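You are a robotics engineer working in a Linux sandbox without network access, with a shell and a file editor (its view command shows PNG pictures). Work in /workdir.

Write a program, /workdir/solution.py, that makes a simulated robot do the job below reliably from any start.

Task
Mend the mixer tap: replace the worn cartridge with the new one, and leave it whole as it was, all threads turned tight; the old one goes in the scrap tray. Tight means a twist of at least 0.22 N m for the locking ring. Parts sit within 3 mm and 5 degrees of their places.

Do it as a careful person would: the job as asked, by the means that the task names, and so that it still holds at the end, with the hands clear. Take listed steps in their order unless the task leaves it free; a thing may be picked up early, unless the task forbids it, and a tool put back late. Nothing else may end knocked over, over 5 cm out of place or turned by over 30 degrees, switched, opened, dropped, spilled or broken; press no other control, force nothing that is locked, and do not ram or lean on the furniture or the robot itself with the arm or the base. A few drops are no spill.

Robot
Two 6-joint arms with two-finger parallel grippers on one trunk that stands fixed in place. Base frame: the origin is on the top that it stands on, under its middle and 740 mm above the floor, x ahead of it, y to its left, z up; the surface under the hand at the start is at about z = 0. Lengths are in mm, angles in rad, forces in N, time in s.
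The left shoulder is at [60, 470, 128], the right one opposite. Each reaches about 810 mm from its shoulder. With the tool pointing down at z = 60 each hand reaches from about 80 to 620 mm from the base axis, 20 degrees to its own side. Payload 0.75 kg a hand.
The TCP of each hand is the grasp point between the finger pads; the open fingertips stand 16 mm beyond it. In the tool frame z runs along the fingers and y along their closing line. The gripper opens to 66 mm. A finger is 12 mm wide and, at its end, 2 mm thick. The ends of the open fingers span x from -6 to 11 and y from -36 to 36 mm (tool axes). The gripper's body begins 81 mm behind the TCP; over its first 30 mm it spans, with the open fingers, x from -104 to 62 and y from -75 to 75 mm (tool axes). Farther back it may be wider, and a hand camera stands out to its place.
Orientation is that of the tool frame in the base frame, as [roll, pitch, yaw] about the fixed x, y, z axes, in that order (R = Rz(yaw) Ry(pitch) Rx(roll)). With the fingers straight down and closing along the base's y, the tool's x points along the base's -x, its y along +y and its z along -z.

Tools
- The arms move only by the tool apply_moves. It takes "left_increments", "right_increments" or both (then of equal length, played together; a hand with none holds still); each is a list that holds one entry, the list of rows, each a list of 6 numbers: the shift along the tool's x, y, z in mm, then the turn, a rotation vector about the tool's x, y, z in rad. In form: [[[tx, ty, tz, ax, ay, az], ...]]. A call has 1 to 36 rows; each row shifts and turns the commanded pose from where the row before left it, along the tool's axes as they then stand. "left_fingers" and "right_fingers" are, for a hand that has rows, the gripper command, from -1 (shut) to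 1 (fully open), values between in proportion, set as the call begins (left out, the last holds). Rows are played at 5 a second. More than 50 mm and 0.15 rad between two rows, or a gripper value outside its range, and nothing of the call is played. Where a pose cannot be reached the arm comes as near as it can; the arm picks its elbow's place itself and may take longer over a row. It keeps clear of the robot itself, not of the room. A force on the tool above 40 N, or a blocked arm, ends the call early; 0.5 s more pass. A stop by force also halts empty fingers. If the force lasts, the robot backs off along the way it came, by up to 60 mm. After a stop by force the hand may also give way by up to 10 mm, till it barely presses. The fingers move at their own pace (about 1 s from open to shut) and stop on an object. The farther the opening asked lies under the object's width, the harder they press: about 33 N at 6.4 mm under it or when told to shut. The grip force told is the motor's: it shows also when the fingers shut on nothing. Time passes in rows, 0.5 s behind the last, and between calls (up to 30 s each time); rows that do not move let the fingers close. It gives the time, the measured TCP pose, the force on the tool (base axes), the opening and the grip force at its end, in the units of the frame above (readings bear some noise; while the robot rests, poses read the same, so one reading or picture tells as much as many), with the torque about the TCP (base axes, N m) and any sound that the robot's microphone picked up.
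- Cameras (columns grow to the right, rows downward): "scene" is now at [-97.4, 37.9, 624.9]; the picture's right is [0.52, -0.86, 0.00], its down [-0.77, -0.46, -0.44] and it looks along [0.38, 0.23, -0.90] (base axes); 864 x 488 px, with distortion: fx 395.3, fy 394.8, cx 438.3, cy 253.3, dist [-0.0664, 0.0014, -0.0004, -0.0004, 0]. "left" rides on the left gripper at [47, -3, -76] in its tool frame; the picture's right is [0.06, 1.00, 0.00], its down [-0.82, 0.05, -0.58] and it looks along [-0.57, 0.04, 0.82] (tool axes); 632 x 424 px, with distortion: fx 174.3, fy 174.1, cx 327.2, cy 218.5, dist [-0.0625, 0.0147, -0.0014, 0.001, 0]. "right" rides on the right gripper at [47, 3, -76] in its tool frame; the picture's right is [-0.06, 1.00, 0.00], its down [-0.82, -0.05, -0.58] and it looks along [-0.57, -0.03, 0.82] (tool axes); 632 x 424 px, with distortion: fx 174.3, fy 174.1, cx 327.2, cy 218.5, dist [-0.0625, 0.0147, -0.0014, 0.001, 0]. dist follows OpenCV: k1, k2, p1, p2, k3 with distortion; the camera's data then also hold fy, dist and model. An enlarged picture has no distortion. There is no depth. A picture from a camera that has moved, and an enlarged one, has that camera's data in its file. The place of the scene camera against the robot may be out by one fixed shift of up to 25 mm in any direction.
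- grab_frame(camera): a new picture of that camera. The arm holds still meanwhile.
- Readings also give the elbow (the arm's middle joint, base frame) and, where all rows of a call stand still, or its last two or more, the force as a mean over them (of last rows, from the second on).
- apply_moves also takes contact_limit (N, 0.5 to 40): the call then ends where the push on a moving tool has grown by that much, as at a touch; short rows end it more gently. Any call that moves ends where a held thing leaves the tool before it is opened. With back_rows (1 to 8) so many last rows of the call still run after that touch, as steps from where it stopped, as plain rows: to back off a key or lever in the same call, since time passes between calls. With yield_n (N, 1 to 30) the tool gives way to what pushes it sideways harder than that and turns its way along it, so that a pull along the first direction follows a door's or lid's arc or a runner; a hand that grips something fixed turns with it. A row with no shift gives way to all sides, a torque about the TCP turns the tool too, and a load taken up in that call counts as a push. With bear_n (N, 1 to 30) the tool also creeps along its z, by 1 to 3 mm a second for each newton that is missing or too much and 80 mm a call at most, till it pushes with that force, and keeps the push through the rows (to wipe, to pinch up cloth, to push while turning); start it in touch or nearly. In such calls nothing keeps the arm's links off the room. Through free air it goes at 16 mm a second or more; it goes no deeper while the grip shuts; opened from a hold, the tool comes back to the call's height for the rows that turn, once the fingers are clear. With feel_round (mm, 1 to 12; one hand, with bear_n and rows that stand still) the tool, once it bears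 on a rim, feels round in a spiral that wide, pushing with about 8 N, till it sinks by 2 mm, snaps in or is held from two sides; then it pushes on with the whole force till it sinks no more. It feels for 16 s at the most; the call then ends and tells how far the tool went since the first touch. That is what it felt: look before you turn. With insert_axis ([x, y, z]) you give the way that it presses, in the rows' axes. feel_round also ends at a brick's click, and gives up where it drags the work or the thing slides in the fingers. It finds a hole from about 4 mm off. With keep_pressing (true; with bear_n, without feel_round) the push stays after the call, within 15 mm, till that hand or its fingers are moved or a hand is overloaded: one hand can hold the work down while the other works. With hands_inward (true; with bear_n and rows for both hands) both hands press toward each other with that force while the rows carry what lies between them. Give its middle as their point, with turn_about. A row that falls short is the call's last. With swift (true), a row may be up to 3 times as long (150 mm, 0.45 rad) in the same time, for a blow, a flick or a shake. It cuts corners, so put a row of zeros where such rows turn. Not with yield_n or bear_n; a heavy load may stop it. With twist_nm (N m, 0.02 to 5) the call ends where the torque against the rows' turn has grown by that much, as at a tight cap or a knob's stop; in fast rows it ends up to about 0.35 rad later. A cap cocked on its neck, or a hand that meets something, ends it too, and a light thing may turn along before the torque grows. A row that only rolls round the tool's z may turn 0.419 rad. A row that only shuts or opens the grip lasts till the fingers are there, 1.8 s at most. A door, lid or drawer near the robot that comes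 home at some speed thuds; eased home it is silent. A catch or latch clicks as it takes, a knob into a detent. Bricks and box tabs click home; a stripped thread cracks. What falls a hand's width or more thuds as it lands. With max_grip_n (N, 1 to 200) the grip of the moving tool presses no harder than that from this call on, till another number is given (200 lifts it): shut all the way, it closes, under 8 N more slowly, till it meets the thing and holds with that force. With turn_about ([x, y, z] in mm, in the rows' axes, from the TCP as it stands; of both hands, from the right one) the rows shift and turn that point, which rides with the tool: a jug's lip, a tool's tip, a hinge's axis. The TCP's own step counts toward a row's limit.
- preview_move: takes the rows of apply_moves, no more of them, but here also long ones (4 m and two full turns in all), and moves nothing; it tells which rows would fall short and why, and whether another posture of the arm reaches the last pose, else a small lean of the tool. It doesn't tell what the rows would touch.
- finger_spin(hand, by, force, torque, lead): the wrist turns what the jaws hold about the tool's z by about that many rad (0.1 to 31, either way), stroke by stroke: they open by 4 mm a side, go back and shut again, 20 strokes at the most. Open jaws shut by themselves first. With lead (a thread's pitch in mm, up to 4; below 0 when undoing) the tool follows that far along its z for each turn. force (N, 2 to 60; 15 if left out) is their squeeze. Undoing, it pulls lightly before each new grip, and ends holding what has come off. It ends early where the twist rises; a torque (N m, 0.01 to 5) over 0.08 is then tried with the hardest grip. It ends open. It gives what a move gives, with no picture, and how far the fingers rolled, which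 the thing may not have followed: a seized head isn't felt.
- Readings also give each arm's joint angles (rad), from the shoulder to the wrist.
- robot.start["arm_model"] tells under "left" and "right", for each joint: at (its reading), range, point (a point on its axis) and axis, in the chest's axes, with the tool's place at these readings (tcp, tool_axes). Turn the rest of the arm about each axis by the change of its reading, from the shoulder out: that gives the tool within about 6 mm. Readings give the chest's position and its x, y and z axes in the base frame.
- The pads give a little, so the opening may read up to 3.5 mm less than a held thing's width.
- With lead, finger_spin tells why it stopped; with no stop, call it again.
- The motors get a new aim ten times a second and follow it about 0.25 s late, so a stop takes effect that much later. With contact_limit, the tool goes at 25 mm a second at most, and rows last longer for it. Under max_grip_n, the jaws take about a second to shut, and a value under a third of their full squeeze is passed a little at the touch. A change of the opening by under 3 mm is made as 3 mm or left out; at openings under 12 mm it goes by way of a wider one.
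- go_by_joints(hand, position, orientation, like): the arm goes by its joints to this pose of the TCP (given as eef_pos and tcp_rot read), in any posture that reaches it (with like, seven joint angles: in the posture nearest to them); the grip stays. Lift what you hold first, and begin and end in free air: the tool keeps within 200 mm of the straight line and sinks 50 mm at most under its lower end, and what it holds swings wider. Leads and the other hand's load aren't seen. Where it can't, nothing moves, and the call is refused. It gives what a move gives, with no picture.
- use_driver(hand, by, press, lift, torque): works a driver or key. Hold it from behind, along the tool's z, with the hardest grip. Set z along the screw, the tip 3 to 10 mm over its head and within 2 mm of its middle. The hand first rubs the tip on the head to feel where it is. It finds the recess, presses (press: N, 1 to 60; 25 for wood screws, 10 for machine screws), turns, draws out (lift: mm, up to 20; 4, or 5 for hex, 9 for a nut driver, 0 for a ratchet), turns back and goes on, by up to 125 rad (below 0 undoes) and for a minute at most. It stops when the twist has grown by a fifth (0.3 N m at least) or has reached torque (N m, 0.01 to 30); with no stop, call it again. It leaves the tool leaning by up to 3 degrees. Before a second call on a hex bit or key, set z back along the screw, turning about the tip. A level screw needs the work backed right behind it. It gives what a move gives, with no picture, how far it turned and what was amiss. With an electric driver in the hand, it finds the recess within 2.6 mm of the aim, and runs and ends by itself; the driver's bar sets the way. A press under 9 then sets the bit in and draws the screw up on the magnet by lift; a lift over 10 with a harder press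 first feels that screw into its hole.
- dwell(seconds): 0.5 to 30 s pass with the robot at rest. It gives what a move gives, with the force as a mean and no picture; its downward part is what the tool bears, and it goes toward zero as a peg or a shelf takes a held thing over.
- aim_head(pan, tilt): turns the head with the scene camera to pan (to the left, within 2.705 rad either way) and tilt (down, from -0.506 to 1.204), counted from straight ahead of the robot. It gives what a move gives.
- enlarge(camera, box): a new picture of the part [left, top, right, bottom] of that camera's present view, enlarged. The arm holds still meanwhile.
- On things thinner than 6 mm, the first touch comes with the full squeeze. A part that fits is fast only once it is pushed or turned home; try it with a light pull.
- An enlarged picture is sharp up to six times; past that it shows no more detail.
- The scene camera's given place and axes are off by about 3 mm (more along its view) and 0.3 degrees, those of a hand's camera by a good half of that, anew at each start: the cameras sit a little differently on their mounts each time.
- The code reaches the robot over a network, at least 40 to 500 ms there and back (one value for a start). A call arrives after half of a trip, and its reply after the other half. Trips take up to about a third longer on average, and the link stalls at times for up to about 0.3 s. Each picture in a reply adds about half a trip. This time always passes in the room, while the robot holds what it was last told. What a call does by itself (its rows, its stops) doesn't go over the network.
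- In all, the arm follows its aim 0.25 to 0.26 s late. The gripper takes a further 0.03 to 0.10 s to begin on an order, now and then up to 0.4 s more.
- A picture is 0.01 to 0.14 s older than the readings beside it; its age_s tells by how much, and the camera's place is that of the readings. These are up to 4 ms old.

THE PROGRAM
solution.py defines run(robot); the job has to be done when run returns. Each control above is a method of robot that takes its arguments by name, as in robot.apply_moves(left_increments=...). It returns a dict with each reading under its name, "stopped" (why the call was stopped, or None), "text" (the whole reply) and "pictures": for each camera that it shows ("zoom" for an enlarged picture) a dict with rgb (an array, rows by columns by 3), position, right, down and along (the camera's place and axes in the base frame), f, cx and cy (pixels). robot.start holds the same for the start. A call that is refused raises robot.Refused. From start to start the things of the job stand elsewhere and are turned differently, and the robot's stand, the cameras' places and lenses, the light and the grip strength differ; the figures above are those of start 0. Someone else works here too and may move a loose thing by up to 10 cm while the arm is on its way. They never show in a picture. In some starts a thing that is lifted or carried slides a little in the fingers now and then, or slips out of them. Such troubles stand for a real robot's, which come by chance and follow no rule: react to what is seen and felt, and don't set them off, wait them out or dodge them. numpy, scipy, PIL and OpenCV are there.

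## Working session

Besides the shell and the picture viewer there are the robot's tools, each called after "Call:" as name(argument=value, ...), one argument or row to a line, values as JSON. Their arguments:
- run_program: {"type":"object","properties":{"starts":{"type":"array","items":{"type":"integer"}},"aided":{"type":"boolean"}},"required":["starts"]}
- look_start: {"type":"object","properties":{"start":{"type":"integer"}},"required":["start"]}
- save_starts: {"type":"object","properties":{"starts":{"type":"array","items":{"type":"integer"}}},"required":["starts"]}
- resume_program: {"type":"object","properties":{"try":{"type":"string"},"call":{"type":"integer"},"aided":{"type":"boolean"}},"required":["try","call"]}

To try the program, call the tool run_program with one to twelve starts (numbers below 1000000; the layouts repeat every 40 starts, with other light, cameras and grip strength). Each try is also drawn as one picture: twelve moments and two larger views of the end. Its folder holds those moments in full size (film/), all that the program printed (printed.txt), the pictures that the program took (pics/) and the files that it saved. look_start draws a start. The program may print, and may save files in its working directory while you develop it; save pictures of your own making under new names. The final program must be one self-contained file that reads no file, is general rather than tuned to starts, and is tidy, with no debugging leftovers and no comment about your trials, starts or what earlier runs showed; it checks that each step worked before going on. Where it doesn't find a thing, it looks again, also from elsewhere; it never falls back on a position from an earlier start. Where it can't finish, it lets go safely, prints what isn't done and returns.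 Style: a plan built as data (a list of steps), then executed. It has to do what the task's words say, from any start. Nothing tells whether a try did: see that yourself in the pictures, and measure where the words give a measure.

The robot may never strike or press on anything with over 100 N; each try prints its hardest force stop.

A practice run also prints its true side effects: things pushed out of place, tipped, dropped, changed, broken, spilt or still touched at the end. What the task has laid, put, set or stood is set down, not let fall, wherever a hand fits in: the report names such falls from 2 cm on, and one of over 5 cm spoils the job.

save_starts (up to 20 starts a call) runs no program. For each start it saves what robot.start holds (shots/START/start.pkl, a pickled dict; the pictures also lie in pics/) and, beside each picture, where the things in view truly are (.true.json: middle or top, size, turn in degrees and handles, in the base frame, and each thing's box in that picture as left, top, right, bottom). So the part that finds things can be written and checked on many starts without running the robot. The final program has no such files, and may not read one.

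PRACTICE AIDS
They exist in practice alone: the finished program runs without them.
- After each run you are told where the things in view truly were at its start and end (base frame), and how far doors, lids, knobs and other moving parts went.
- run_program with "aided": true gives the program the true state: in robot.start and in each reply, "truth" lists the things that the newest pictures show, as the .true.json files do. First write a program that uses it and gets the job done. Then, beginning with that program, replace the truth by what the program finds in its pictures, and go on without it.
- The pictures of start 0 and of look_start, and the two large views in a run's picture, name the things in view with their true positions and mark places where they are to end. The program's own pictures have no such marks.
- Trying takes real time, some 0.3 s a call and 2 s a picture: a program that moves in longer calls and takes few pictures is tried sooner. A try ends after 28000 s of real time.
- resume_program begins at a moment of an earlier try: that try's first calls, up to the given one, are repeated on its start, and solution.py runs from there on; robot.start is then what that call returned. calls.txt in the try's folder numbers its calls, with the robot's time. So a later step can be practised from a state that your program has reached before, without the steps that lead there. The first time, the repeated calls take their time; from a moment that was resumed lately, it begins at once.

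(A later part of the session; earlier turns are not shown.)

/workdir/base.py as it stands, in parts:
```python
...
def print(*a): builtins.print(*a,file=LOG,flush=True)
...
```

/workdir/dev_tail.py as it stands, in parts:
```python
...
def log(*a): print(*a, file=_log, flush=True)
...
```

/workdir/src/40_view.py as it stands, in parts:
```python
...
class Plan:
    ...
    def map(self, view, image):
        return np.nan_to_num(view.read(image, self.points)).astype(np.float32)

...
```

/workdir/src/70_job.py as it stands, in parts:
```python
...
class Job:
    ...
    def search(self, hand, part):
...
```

Call:
run_program(
  starts=[0,1,2,3,4,5,6,7,8,9,10,11],
  aided=true,
)

```text
start 0: the program ran to its end; ended at 373 s after 302 calls; force stops 1, the hardest at 43 N; side effects: none; picture: runs/018_start0/film.png
truly, at the start (base frame, mm): new cartridge middle [401.0, 157.0, 34.0], turned 57.0 degrees; locking ring middle [320.0, 20.0, 141.0], turned -90.0 degrees; tap lever middle [320.0, 58.0, 177.0], turned -90.0 degrees; tray top [227.0, 398.0, 4.0], turned -119.0 degrees; scrap tray middle [227.0, 398.0, 13.0], turned -119.0 degrees; leaflet middle [577.0, 167.0, 133.0], turned -85.0 degrees
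truly, at the end (base frame, mm): new cartridge middle [319.0, 21.0, 146.0], turned -90.0 degrees; locking ring middle [32.0, 209.0, 12.0], turned 11.0 degrees; tap lever middle [157.0, 168.0, 23.0], turned -95.0 degrees; worn cartridge middle [215.0, 400.0, 38.0], turned -45.0 degrees; tray top [227.0, 398.0, 4.0], turned -119.0 degrees; scrap tray middle [227.0, 398.0, 13.0], turned -119.0 degrees
Trouble: the new cartridge is no longer there.
Trouble: the fingers met something at the locking ring.
Trouble: the fingers met something at the locking ring.
Trouble: the left hand met something.
Not done: screw the locking ring tight; push the lever on; take the hands away.
calls 302 clock 373.0 real 378

start 1: the program ran to its end; ended at 423 s after 271 calls; force stops 0; side effects: none; picture: runs/018_start1/film.png
truly, at the start (base frame, mm): new cartridge middle [260.0, -45.0, 34.0], turned 21.0 degrees; locking ring middle [130.0, 130.0, 141.0], turned 90.0 degrees; tap lever middle [130.0, 92.0, 177.0], turned 90.0 degrees; tray top [115.0, -262.0, 4.0], turned 89.0 degrees; shelf stud box middle [340.0, -520.0, 14.0], turned 8.0 degrees; scrap tray middle [115.0, -262.0, 13.0], turned 89.0 degrees
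truly, at the end (base frame, mm): new cartridge middle [260.0, -45.0, 34.0], turned 21.0 degrees; locking ring middle [-10.0, 247.0, 12.0], turned 170.0 degrees; tap lever middle [310.0, 429.0, 23.0], turned 156.0 degrees; worn cartridge middle [270.0, 23.0, 34.0], turned 53.0 degrees; tray top [115.0, -262.0, 4.0], turned 89.0 degrees; shelf stud box middle [340.0, -520.0, 14.0], turned 8.0 degrees; scrap tray middle [115.0, -262.0, 13.0], turned 89.0 degrees
Trouble: the fingers missed the worn cartridge.
Trouble: the worn cartridge is no longer there.
Trouble: the right arm was stopped on its way (stopped in row 15 (right hand): the arm was blocked (hand on the other arm); the commanded pose is now the measured one).
Not done: put the worn cartridge in the scrap tray; put the new cartridge in; screw the locking ring tight; push the lever on; take the hands away.
calls 271 clock 422.8 real 414

start 2: the program ran to its end; ended at 871 s after 553 calls; force stops 1, the hardest at 40 N; side effects: none; picture: runs/018_start2/film.png
truly, at the start (base frame, mm): new cartridge middle [186.0, 109.0, 34.0], turned -157.0 degrees; locking ring middle [320.0, 20.0, 141.0], turned -90.0 degrees; tap lever middle [320.0, 58.0, 177.0], turned -90.0 degrees; tray top [257.0, 315.0, 4.0], turned 1.0 degrees; scrap tray middle [257.0, 315.0, 13.0], turned 1.0 degrees; leaflet middle [578.0, 78.0, 133.0], turned -77.0 degrees
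truly, at the end (base frame, mm): locking ring middle [320.0, 20.0, 141.0], turned -163.0 degrees; tap lever middle [320.0, 58.0, 177.0], turned -90.0 degrees; worn cartridge middle [253.0, 321.0, 38.0], turned 33.0 degrees; tray top [257.0, 315.0, 4.0], turned 1.0 degrees; scrap tray middle [257.0, 315.0, 13.0], turned 1.0 degrees
Trouble: the left arm cannot reach there.
Trouble: the lever is not to be found.
Trouble: the lever is not to be found.
Not done: push the lever on; take the hands away.
calls 553 clock 868.2 real 808

start 3: the program ran to its end; ended at 577 s after 429 calls; force stops 5, the hardest at 40 N; side effects: none; picture: runs/018_start3/film.png
truly, at the start (base frame, mm): new cartridge middle [165.0, 53.0, 34.0], turned -118.0 degrees; locking ring middle [320.0, 20.0, 141.0], turned -90.0 degrees; tap lever middle [320.0, 58.0, 177.0], turned -90.0 degrees; tray top [161.0, 272.0, 4.0], turned 89.0 degrees; scrap tray middle [161.0, 272.0, 13.0], turned 89.0 degrees; leaflet middle [552.0, 92.0, 133.0], turned -72.0 degrees
truly, at the end (base frame, mm): new cartridge middle [319.0, 20.0, 146.0], turned -90.0 degrees; locking ring middle [320.0, 20.0, 141.0], turned 64.0 degrees; tap lever middle [320.0, 58.0, 177.0], turned -90.0 degrees; worn cartridge middle [152.0, 280.0, 38.0], turned -88.0 degrees; tray top [161.0, 272.0, 4.0], turned 89.0 degrees; scrap tray middle [161.0, 272.0, 13.0], turned 89.0 degrees; leaflet middle [552.0, 92.0, 133.0], turned -72.0 degrees
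Trouble: the pictures of the tap do not agree.
Trouble: the lever did not come along.
The tap is mended.
calls 429 clock 576.9 real 566

start 4: the program ran to its end; ended at 690 s after 496 calls; force stops 1, the hardest at 40 N; side effects: none; picture: runs/018_start4/film.png
truly, at the start (base frame, mm): new cartridge middle [89.0, 113.0, 34.0], turned 2.0 degrees; locking ring middle [170.0, -30.0, 141.0], turned -90.0 degrees; tap lever middle [170.0, 8.0, 177.0], turned -90.0 degrees; tray top [116.0, 251.0, 4.0], turned -83.0 degrees; scrap tray middle [116.0, 251.0, 13.0], turned -83.0 degrees
truly, at the end (base frame, mm): new cartridge middle [170.0, -31.0, 146.0], turned -90.0 degrees; locking ring middle [170.0, -30.0, 141.0], turned 132.0 degrees; tap lever middle [170.0, 8.0, 177.0], turned -90.0 degrees; worn cartridge middle [119.0, 251.0, 38.0], turned -142.0 degrees; tray top [116.0, 251.0, 4.0], turned -83.0 degrees; scrap tray middle [116.0, 251.0, 13.0], turned -83.0 degrees
Trouble: the locking ring is no longer there.
The tap is mended.
calls 496 clock 689.6 real 673

start 5: the program ran to its end; ended at 607 s after 514 calls; force stops 2, the hardest at 40 N; side effects: none; picture: runs/018_start5/film.png
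truly, at the start (base frame, mm): new cartridge middle [102.0, 237.0, 34.0], turned -61.0 degrees; locking ring middle [320.0, 20.0, 141.0], turned -90.0 degrees; tap lever middle [320.0, 58.0, 177.0], turned -90.0 degrees; tray top [287.0, 282.0, 4.0], turned -49.0 degrees; scrap tray middle [287.0, 282.0, 13.0], turned -49.0 degrees
truly, at the end (base frame, mm): new cartridge middle [320.0, 21.0, 146.0], turned 89.0 degrees; locking ring middle [320.0, 20.0, 141.0], turned -172.0 degrees; tap lever middle [320.0, 58.0, 177.0], turned -90.0 degrees; worn cartridge middle [284.0, 293.0, 38.0], turned -77.0 degrees; tray top [287.0, 282.0, 4.0], turned -49.0 degrees; scrap tray middle [287.0, 282.0, 13.0], turned -49.0 degrees
The tap is mended.
calls 514 clock 607.0 real 646

start 6: the program ran to its end; ended at 655 s after 579 calls; force stops 2, the hardest at 69 N; side effects: none; picture: runs/018_start6/film.png
truly, at the start (base frame, mm): new cartridge middle [169.0, 197.0, 34.0], turned 134.0 degrees; locking ring middle [320.0, 20.0, 141.0], turned -90.0 degrees; tap lever middle [320.0, 58.0, 177.0], turned -90.0 degrees; tray top [310.0, 290.0, 4.0], turned -55.0 degrees; scrap tray middle [310.0, 290.0, 13.0], turned -55.0 degrees
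truly, at the end (base frame, mm): new cartridge middle [319.0, 20.0, 146.0], turned -90.0 degrees; locking ring middle [320.0, 20.0, 141.0], turned 178.0 degrees; tap lever middle [320.0, 58.0, 177.0], turned -90.0 degrees; worn cartridge middle [299.0, 302.0, 38.0], turned 11.0 degrees; tray top [310.0, 290.0, 4.0], turned -55.0 degrees; scrap tray middle [310.0, 290.0, 13.0], turned -55.0 degrees
Trouble: the new cartridge is not to be found.
Trouble: the fingers met something at the lever.
The tap is mended.
calls 579 clock 655.0 real 671

start 7: the program ran to its end; ended at 489 s after 409 calls; force stops 0; side effects: none; picture: runs/018_start7/film.png
truly, at the start (base frame, mm): new cartridge middle [67.0, 171.0, 34.0], turned 161.0 degrees; locking ring middle [170.0, -30.0, 141.0], turned -90.0 degrees; tap lever middle [170.0, 8.0, 177.0], turned -90.0 degrees; tray top [202.0, 343.0, 4.0], turned -121.0 degrees; scrap tray middle [202.0, 343.0, 13.0], turned -121.0 degrees
truly, at the end (base frame, mm): new cartridge middle [170.0, -30.0, 146.0], turned 90.0 degrees; locking ring middle [170.0, -30.0, 141.0], turned 142.0 degrees; tap lever middle [170.0, 8.0, 177.0], turned -90.0 degrees; worn cartridge middle [199.0, 344.0, 38.0], turned -39.0 degrees; tray top [202.0, 343.0, 4.0], turned -121.0 degrees; scrap tray middle [202.0, 343.0, 13.0], turned -121.0 degrees
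The tap is mended.
calls 409 clock 489.3 real 499

start 8: the program ran to its end; ended at 679 s after 561 calls; force stops 0; side effects: none; picture: runs/018_start8/film.png
truly, at the start (base frame, mm): new cartridge middle [75.0, 299.0, 34.0], turned -66.0 degrees; locking ring middle [170.0, -30.0, 141.0], turned -90.0 degrees; tap lever middle [170.0, 8.0, 177.0], turned -90.0 degrees; tray top [54.0, 147.0, 4.0], turned -15.0 degrees; leaflet middle [383.0, 68.0, 133.0], turned -75.0 degrees; scrap tray middle [54.0, 147.0, 13.0], turned -15.0 degrees
truly, at the end (base frame, mm): new cartridge middle [170.0, -31.0, 146.0], turned 88.0 degrees; locking ring middle [170.0, -30.0, 141.0], turned 78.0 degrees; tap lever middle [170.0, 8.0, 177.0], turned -90.0 degrees; worn cartridge middle [65.0, 143.0, 38.0], turned 176.0 degrees; tray top [54.0, 147.0, 4.0], turned -15.0 degrees; leaflet middle [383.0, 68.0, 133.0], turned -75.0 degrees; scrap tray middle [54.0, 147.0, 13.0], turned -15.0 degrees
Trouble: the locking ring does not get tight.
Trouble: the lever is no longer there.
The tap is mended.
calls 561 clock 679.4 real 732

start 9: the program ran to its end; ended at 415 s after 330 calls; force stops 0; side effects: none; picture: runs/018_start9/film.png
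truly, at the start (base frame, mm): new cartridge middle [60.0, 233.0, 34.0], turned -3.0 degrees; locking ring middle [170.0, -30.0, 141.0], turned -90.0 degrees; tap lever middle [170.0, 8.0, 177.0], turned -90.0 degrees; tray top [217.0, 315.0, 4.0], turned -71.0 degrees; scrap tray middle [217.0, 315.0, 13.0], turned -71.0 degrees
truly, at the end (base frame, mm): new cartridge middle [170.0, -30.0, 146.0], turned 90.0 degrees; locking ring middle [-34.0, 152.0, 12.0], turned 165.0 degrees; tap lever middle [-50.0, 312.0, 23.0], turned -97.0 degrees; worn cartridge middle [218.0, 323.0, 38.0], turned -44.0 degrees; tray top [217.0, 315.0, 4.0], turned -71.0 degrees; scrap tray middle [217.0, 315.0, 13.0], turned -71.0 degrees
Trouble: the fingers met something at the locking ring.
Trouble: the fingers met something at the locking ring.
Trouble: the fingers met something at the locking ring.
Not done: screw the locking ring tight; push the lever on; take the hands away.
calls 330 clock 414.5 real 407

start 10: the program ran to its end; ended at 593 s after 451 calls; force stops 0; side effects: none; picture: runs/018_start10/film.png
truly, at the start (base frame, mm): new cartridge middle [191.0, 194.0, 34.0], turned 179.0 degrees; locking ring middle [220.0, 20.0, 141.0], turned -90.0 degrees; tap lever middle [220.0, 58.0, 177.0], turned -90.0 degrees; tray top [331.0, 407.0, 4.0], turned -59.0 degrees; scrap tray middle [331.0, 407.0, 13.0], turned -59.0 degrees
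truly, at the end (base frame, mm): new cartridge middle [220.0, 20.0, 146.0], turned 90.0 degrees; locking ring middle [220.0, 20.0, 141.0], turned 168.0 degrees; tap lever middle [221.0, 58.0, 177.0], turned -91.0 degrees; worn cartridge middle [330.0, 405.0, 38.0], turned -36.0 degrees; tray top [331.0, 407.0, 4.0], turned -59.0 degrees; scrap tray middle [331.0, 407.0, 13.0], turned -59.0 degrees
Trouble: the left arm was stopped on its way (stopped in row 1 (left hand): the held thing left the tool; the commanded pose is now the measured one).
The tap is mended.
calls 451 clock 592.6 real 577

start 11: the program ran to its end; ended at 599 s after 475 calls; force stops 1, the hardest at 40 N; side effects: none; picture: runs/018_start11/film.png
truly, at the start (base frame, mm): new cartridge middle [191.0, 366.0, 34.0], turned -80.0 degrees; locking ring middle [320.0, 20.0, 141.0], turned -90.0 degrees; tap lever middle [320.0, 58.0, 177.0], turned -90.0 degrees; tray top [326.0, 263.0, 4.0], turned -76.0 degrees; scrap tray middle [326.0, 263.0, 13.0], turned -76.0 degrees; leaflet middle [600.0, 130.0, 133.0], turned -81.0 degrees
truly, at the end (base frame, mm): locking ring middle [320.0, 20.0, 141.0], turned -164.0 degrees; tap lever middle [320.0, 58.0, 177.0], turned -90.0 degrees; worn cartridge middle [338.0, 296.0, 38.0], turned -8.0 degrees; tray top [326.0, 263.0, 4.0], turned -76.0 degrees; scrap tray middle [326.0, 263.0, 13.0], turned -76.0 degrees; leaflet middle [600.0, 130.0, 133.0], turned -81.0 degrees
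Trouble: the locking ring is no longer there.
The tap is mended.
calls 475 clock 599.4 real 634
```

```bash
cd /workdir && cat > lg.py <<'E'
import sys,re
# lg.py run start pattern [from to]
run,s=sys.argv[1:3]; pat=sys.argv[3] if len(sys.argv)>3 else ''; lo,hi=(map(int,sys.argv[4:6]) if len(sys.argv)>5 else (0,99999)); n=0
for l in open(f'runs/{run}_start{s}/log.txt'):
    l=l.rstrip(); m=re.match(r' *(\d+) ',l)
    if m: n=int(m[1])
    if lo<=n<=hi and re.search(pat,l):
        if m and re.match(r' *\d+ +[\d.]+ [lr] ',l): l='%d %s %s%s'%(n,l[12],'/'.join(l[14:58].split()[0].split('/')[-3:])[-24:],re.sub(' +',' ',l[58:])); l=re.sub(r'stopped in row \d+ \(\w+ hand\): (.{0,40}).*?(heard.*)?$',r'STOP \1 \2',l)
        print(re.sub(' +',' ',l)[:200])
E
python3 lg.py 018 0 'MATCH|TROUBLE|CAL|TRAY|STOP|stopped' ; python3 lg.py 018 0 '' 250 302
```

```text
TRAY scene True (array([230.24, 405.22]), 60)
CAL dq [-0.3 0.07 0. -1.47 1.06] mount [-1.69 0.82 0.44] [-0. -0.05 -0.04] lift 0.9 tap [325.46 21.52] 89.5 agree [ 95. 89. 86. 129. 0.3 0.02 0.23 0.04]
 16 MATCH find_new/spot new cartridge share 0.82 at [407.9 158. 0.5] off [ 3.5 -1.3 0.5] turn [ -0. 0.4 -33. ] (0.3 s)
 19 MATCH pull_off/grip_on_tap/on_tap lever share 1.00 seat [ 0.1 -0.2 0.3] turn [ 0.1 0.1 -0.1] (0.1 s)
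 40 MATCH pull_off/lift_off/check_hold lever share 1.00 at [326.1 19.7 186.7] off [-1.4 -0.6 -0.6] turn [-0.4 1.1 -0.7] held [-0.5 -0.3 20.8] (0.2 s)
 43 MATCH put_part_aside/put_aside/set_down/carry/check_hold lever share 1.00 at [160.3 129.8 30.1] off [-0.5 -0.5 -0.9] turn [0. 0.2 0.5] held [-1. 0.3 21.6] (0.2 s)
 57 MATCH unscrew_ring/grip_on_tap/on_tap locking ring share 0.79 seat [-0.4 0.4 0.3] turn [-0.6 0.5 0.1] (0.2 s)
 107 MATCH unscrew_ring/lift_off/check_hold locking ring share 0.89 at [324.2 15.5 186.1] off [-6. 0. -3.5] turn [-0. 3.4 -0. ] held [ 0.3 -0.2 23.1] (0.4 s)
 111 MATCH put_part_aside/put_aside/set_down/carry/check_hold locking ring share 0.88 at [ 42.2 216.3 29. ] off [ 0.2 0. -0.7] turn [ 0.1 0.1 -0. ] held [ 0.1 -0.1 23.7] (0.4 s)
 125 MATCH pull_off/grip_on_tap/on_tap worn cartridge share 0.80 seat [-1. -0.4 1.6] turn [ 0.1 -0.1 0.1] (0.3 s)
 140 MATCH pull_off/lift_off/check_hold worn cartridge share 0.87 at [326.5 18.3 154. ] off [-2. -0.2 0.6] turn [-0. 0.2 -0. ] held [-1.5 -0.2 56.7] (0.6 s)
TRAY scene True (array([219.73, 403.24]), 60)
 143 MATCH scrap_worn/carry/check_hold worn cartridge share 0.89 at [218.8 403.1 162.2] off [-0.2 -0. -0.4] turn [-0.1 0.1 -0.1] held [-1.7 -0.2 57.1] (0.6 s)
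TRAY left False (array([219.73, 403.24]), 60)
TRAY scene True (array([220.25, 400.58]), 60)
 147 MATCH scrap_worn/set_down/carry/check_hold worn cartridge share 0.90 at [219.8 399.1 33.9] off [-0.1 -0.5 0.2] turn [-0.1 0.1 -0. ] held [-1.8 0.3 57. ] (0.5 s)
 162 MATCH fit_new/bring_over/pick/search/spot new cartridge share 0.77 at [406.5 157.5 1. ] off [ 0.3 -1.2 1. ] turn [ 0.2 -0.3 -0.1] (0.3 s)
 165 MATCH fit_new/bring_over/pick new cartridge share 0.01 none (0.3 s)
 165 TROUBLE fit_new/bring_over/pick: the new cartridge is no longer there
 172 MATCH fit_new/bring_over/pick/search/spot new cartridge share 0.81 at [398.4 229.2 0.7] off [-1.1 0. 0.7] turn [0.1 0. 1. ] (0.4 s)
 175 MATCH fit_new/bring_over/pick new cartridge share 0.87 at [397. 229. 1.] off [-0.8 1.1 0.3] turn [-0.3 -0. 0.1] (0.3 s)
 199 MATCH fit_new/bring_over/pick/check_hold new cartridge share 0.95 none (0.6 s)
 200 MATCH fit_new/bring_over/pick/check_hold new cartridge share 0.93 none (0.6 s)
 203 MATCH fit_new/bring_over/carry/check_hold new cartridge share 0.94 at [325.8 21.8 154.4] off [-0. -0.9 -0.1] turn [-0.5 -0.1 -0.1] held [ 8.4 -0.1 57.6] (0.6 s)
 232 MATCH fit_new/on_tap new cartridge share 0.79 seat [ 0.5 -0.4 2.2] turn [ 0.1 0.1 -0.5] (0.4 s)
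 237 MATCH fit_ring/bring_over/pick/search/spot locking ring share 0.93 at [ 40.2 209.3 -1.9] off [ 0.2 0.1 -1.9] turn [ 0.7 -0.4 -0. ] (0.2 s)
 240 MATCH fit_ring/bring_over/pick locking ring share 0.88 at [ 39.9 208.6 -1.4] off [-0.7 -0.4 0.5] turn [-0. 0.2 -0. ] (0.2 s)
 253 TROUBLE fit_ring/bring_over/pick: the fingers met something at the locking ring
 260 MATCH fit_ring/bring_over/pick/search/spot locking ring share 0.95 at [ 40.1 209.6 -1.6] off [ 0.9 0.6 -1.6] turn [ 0.3 -0.2 0. ] (0.1 s)
 263 MATCH fit_ring/bring_over/pick locking ring share 0.85 at [ 40. 208.5 -1.2] off [-0.8 -0.8 0.4] turn [-0.2 0.1 0. ] (0.2 s)
 272 TROUBLE fit_ring/bring_over/pick: the fingers met something at the locking ring
 279 MATCH fit_ring/bring_over/pick/search/spot locking ring share 0.95 at [ 40.1 209.5 -1.6] off [ 0.7 0.6 -1.6] turn [ 0.2 -0.1 0. ] (0.2 s)
 282 MATCH fit_ring/bring_over/pick locking ring share 0.86 at [ 39.9 208.4 -1.1] off [-0.9 -0.6 0.5] turn [-0.1 0.2 -0. ] (0.2 s)
299 l pick/settle/nudge p 40.7 209.0 19.5 tilt 1.5 q6-0.04 F -0.2 4.1 1.3 tw-0.04 w 66.0 STOP the force on the tool passed its limit a 
 299 TROUBLE fit_ring/bring_over/pick/settle: the left hand met something
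250 l pick/lower/nudge p 39.8 208.1 29.4 tilt 1.1 q6-0.04 F -0.8 -2.0 7.5 tw 0.03 w 66.0
251 l pick/lower/nudge p 39.9 208.6 24.7 tilt 0.7 q6-0.04 F 1.1 -2.1 6.0 tw-0.04 w 66.0
252 l pick/lower/nudge p 40.0 209.1 21.0 tilt 0.9 q6-0.03 F 0.9 -2.4 6.3 tw-0.02 w 66.0
253 l pick/lower/nudge p 39.9 208.7 19.5 tilt 0.9 q6-0.03 F -1.6 -1.2 13.5 tw 0.08 w 66.0
 253 TROUBLE fit_ring/bring_over/pick: the fingers met something at the locking ring
254 l free_hands/press p 39.8 208.6 19.5 tilt 0.8 q6-0.04 F 0.2 2.9 3.8 tw 0.05 w 66.0
255 l free_hands/fingers p 39.8 208.6 19.5 tilt 0.8 q6-0.04 F -0.0 1.8 3.9 tw 0.05 w 66.0
256 l free_hands/move/follow p 38.3 202.5 209.3 tilt 0.8 q6-0.04 F 0.6 -1.0 -7.4 tw 0.02 w 66.0
257 l bring_over/pick/fingers p 38.3 202.3 209.8 tilt 0.7 q6-0.04 F 0.5 -0.2 -7.8 tw-0.04 w 66.0
258 l search/travel/follow p 37.4 204.7 210.9 tilt 1.2 q6-0.04 F 0.7 -2.5 5.6 tw 0.01 w 66.0
 259 picture left fit_ring/bring_over/pick/search/spot
 260 picture left fit_ring/bring_over/pick/search/spot
 260 MATCH fit_ring/bring_over/pick/search/spot locking ring share 0.95 at [ 40.1 209.6 -1.6] off [ 0.9 0.6 -1.6] turn [ 0.3 -0.2 0. ] (0.1 s)
261 l pick/travel/follow p 38.2 205.1 210.0 tilt 1.4 q6-0.05 F -0.6 1.7 -4.2 tw-0.02 w 66.0
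262 l pick/move/follow p 41.0 208.6 54.3 tilt 1.1 q6-0.05 F -0.7 -1.4 6.5 tw-0.03 w 66.0
 263 picture left fit_ring/bring_over/pick
 263 MATCH fit_ring/bring_over/pick locking ring share 0.85 at [ 40. 208.5 -1.2] off [-0.8 -0.8 0.4] turn [-0.2 0.1 0. ] (0.2 s)
264 l pick/settle/nudge p 40.9 207.3 48.6 tilt 1.1 q6-0.04 F 0.1 -1.7 6.5 tw 0.02 w 66.0
265 l pick/lower/nudge p 40.8 207.8 44.9 tilt 1.1 q6-0.04 F 1.1 -2.7 6.2 tw-0.04 w 66.0
266 l pick/lower/nudge p 40.0 207.5 41.1 tilt 1.1 q6-0.04 F 0.8 -1.3 6.3 tw 0.01 w 66.0
267 l pick/lower/nudge p 40.2 208.2 36.2 tilt 1.2 q6-0.04 F -0.2 -2.1 5.7 tw 0.01 w 66.0
268 l pick/lower/nudge p 40.9 208.3 31.8 tilt 1.2 q6-0.04 F -0.8 -1.9 5.7 tw-0.03 w 66.0
269 l pick/lower/nudge p 40.4 207.9 27.8 tilt 1.4 q6-0.04 F -0.5 -2.8 5.3 tw-0.06 w 66.0
270 l pick/lower/nudge p 40.7 207.9 23.4 tilt 1.0 q6-0.04 F 0.6 -1.9 6.3 tw-0.05 w 66.0
271 l pick/lower/nudge p 39.8 207.9 19.7 tilt 1.0 q6-0.04 F 0.9 -2.0 6.1 tw-0.02 w 66.0
272 l pick/lower/nudge p 39.8 208.0 19.3 tilt 0.9 q6-0.04 F -1.7 -0.1 13.7 tw-0.09 w 66.0
 272 TROUBLE fit_ring/bring_over/pick: the fingers met something at the locking ring
273 l free_hands/press p 39.8 207.9 19.3 tilt 0.9 q6-0.04 F -0.2 1.1 -1.4 tw-0.05 w 65.8
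274 l free_hands/fingers p 40.2 207.8 19.4 tilt 0.9 q6-0.04 F -0.1 0.6 -0.9 tw-0.05 w 66.0
275 l free_hands/move/follow p 40.2 205.9 209.2 tilt 0.7 q6-0.04 F 1.4 -0.5 -8.4 tw-0.03 w 66.0
276 l bring_over/pick/fingers p 40.2 205.8 209.6 tilt 0.7 q6-0.04 F 0.3 -0.9 -7.8 tw-0.01 w 66.0
277 l search/travel/follow p 38.7 205.5 212.8 tilt 0.8 q6-0.04 F -0.4 -2.2 5.7 tw-0.03 w 66.0
 278 picture left fit_ring/bring_over/pick/search/spot
 279 picture left fit_ring/bring_over/pick/search/spot
 279 MATCH fit_ring/bring_over/pick/search/spot locking ring share 0.95 at [ 40.1 209.5 -1.6] off [ 0.7 0.6 -1.6] turn [ 0.2 -0.1 0. ] (0.2 s)
280 l pick/travel/follow p 38.3 206.6 211.5 tilt 1.4 q6-0.04 F 0.3 4.7 -7.0 tw 0.02 w 66.0
281 l pick/move/follow p 40.5 209.4 55.9 tilt 0.9 q6-0.04 F -1.7 -2.1 6.2 tw-0.03 w 66.0
 282 picture left fit_ring/bring_over/pick
 282 MATCH fit_ring/bring_over/pick locking ring share 0.86 at [ 39.9 208.4 -1.1] off [-0.9 -0.6 0.5] turn [-0.1 0.2 -0. ] (0.2 s)
283 l pick/settle/nudge p 40.9 207.5 49.3 tilt 1.2 q6-0.05 F -0.3 0.3 5.4 tw-0.02 w 66.0
284 l pick/lower/nudge p 39.2 206.9 45.0 tilt 0.9 q6-0.04 F 0.8 -2.5 5.5 tw 0.05 w 66.0
285 l pick/lower/nudge p 39.3 208.1 40.5 tilt 0.9 q6-0.04 F -1.5 -1.8 5.6 tw-0.06 w 66.0
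286 l pick/lower/nudge p 41.4 208.6 36.5 tilt 1.7 q6-0.04 F -1.2 -0.1 5.4 tw 0.01 w 66.0
287 l pick/lower/nudge p 40.4 207.3 32.2 tilt 1.2 q6-0.05 F -0.1 -2.6 6.1 tw 0.03 w 66.0
288 l pick/lower/nudge p 40.6 208.4 27.9 tilt 0.8 q6-0.05 F 0.4 -2.3 6.2 tw-0.02 w 66.0
289 l pick/lower/nudge p 40.3 208.0 24.4 tilt 0.8 q6-0.04 F 0.8 -1.9 7.1 tw 0.02 w 66.0
290 l pick/lower/nudge p 40.5 209.5 19.3 tilt 1.4 q6-0.05 F -0.9 -2.3 9.0 tw 0.02 w 66.0
291 l pick/lower/nudge p 40.3 209.2 19.2 tilt 1.3 q6-0.04 F 1.4 13.3 9.0 tw-0.19 w 66.0
292 l pick/lower/nudge p 40.3 209.0 19.1 tilt 1.3 q6-0.03 F 2.8 19.2 10.4 tw-0.34 w 66.0
293 l pick/settle/nudge p 40.2 209.0 19.0 tilt 1.3 q6-0.03 F 2.2 17.8 16.1 tw-0.49 w 66.0
294 l pick/settle/nudge p 40.4 208.9 19.4 tilt 1.3 q6-0.03 F 3.5 21.1 19.4 tw-0.70 w 66.0
295 l pick/settle/nudge p 40.4 208.9 19.4 tilt 1.3 q6-0.03 F 4.5 25.6 20.0 tw-0.87 w 66.0
296 l pick/settle/nudge p 40.4 209.0 19.4 tilt 1.5 q6-0.04 F 3.1 25.5 23.1 tw-0.99 w 66.0
297 l pick/settle/nudge p 40.4 209.0 19.4 tilt 1.5 q6-0.04 F 2.2 22.9 28.1 tw-1.08 w 66.0
298 l pick/settle/nudge p 40.4 209.1 19.4 tilt 1.5 q6-0.04 F 3.1 21.1 30.8 tw-1.15 w 66.0
299 l pick/settle/nudge p 40.7 209.0 19.5 tilt 1.5 q6-0.04 F -0.2 4.1 1.3 tw-0.04 w 66.0 STOP the force on the tool passed its limit a 
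 299 TROUBLE fit_ring/bring_over/pick/settle: the left hand met something
300 l free_hands/press p 40.0 209.2 19.7 tilt 1.6 q6-0.05 F 7.5 8.7 2.6 tw-0.19 w 66.0
301 l free_hands/fingers p 38.1 209.2 19.6 tilt 1.7 q6-0.05 F 6.9 8.3 2.5 tw-0.13 w 66.0
302 l free_hands/move/follow p 32.5 202.5 212.1 tilt 2.5 q6-0.06 F -1.0 1.4 -8.0 tw-0.01 w 66.0
```

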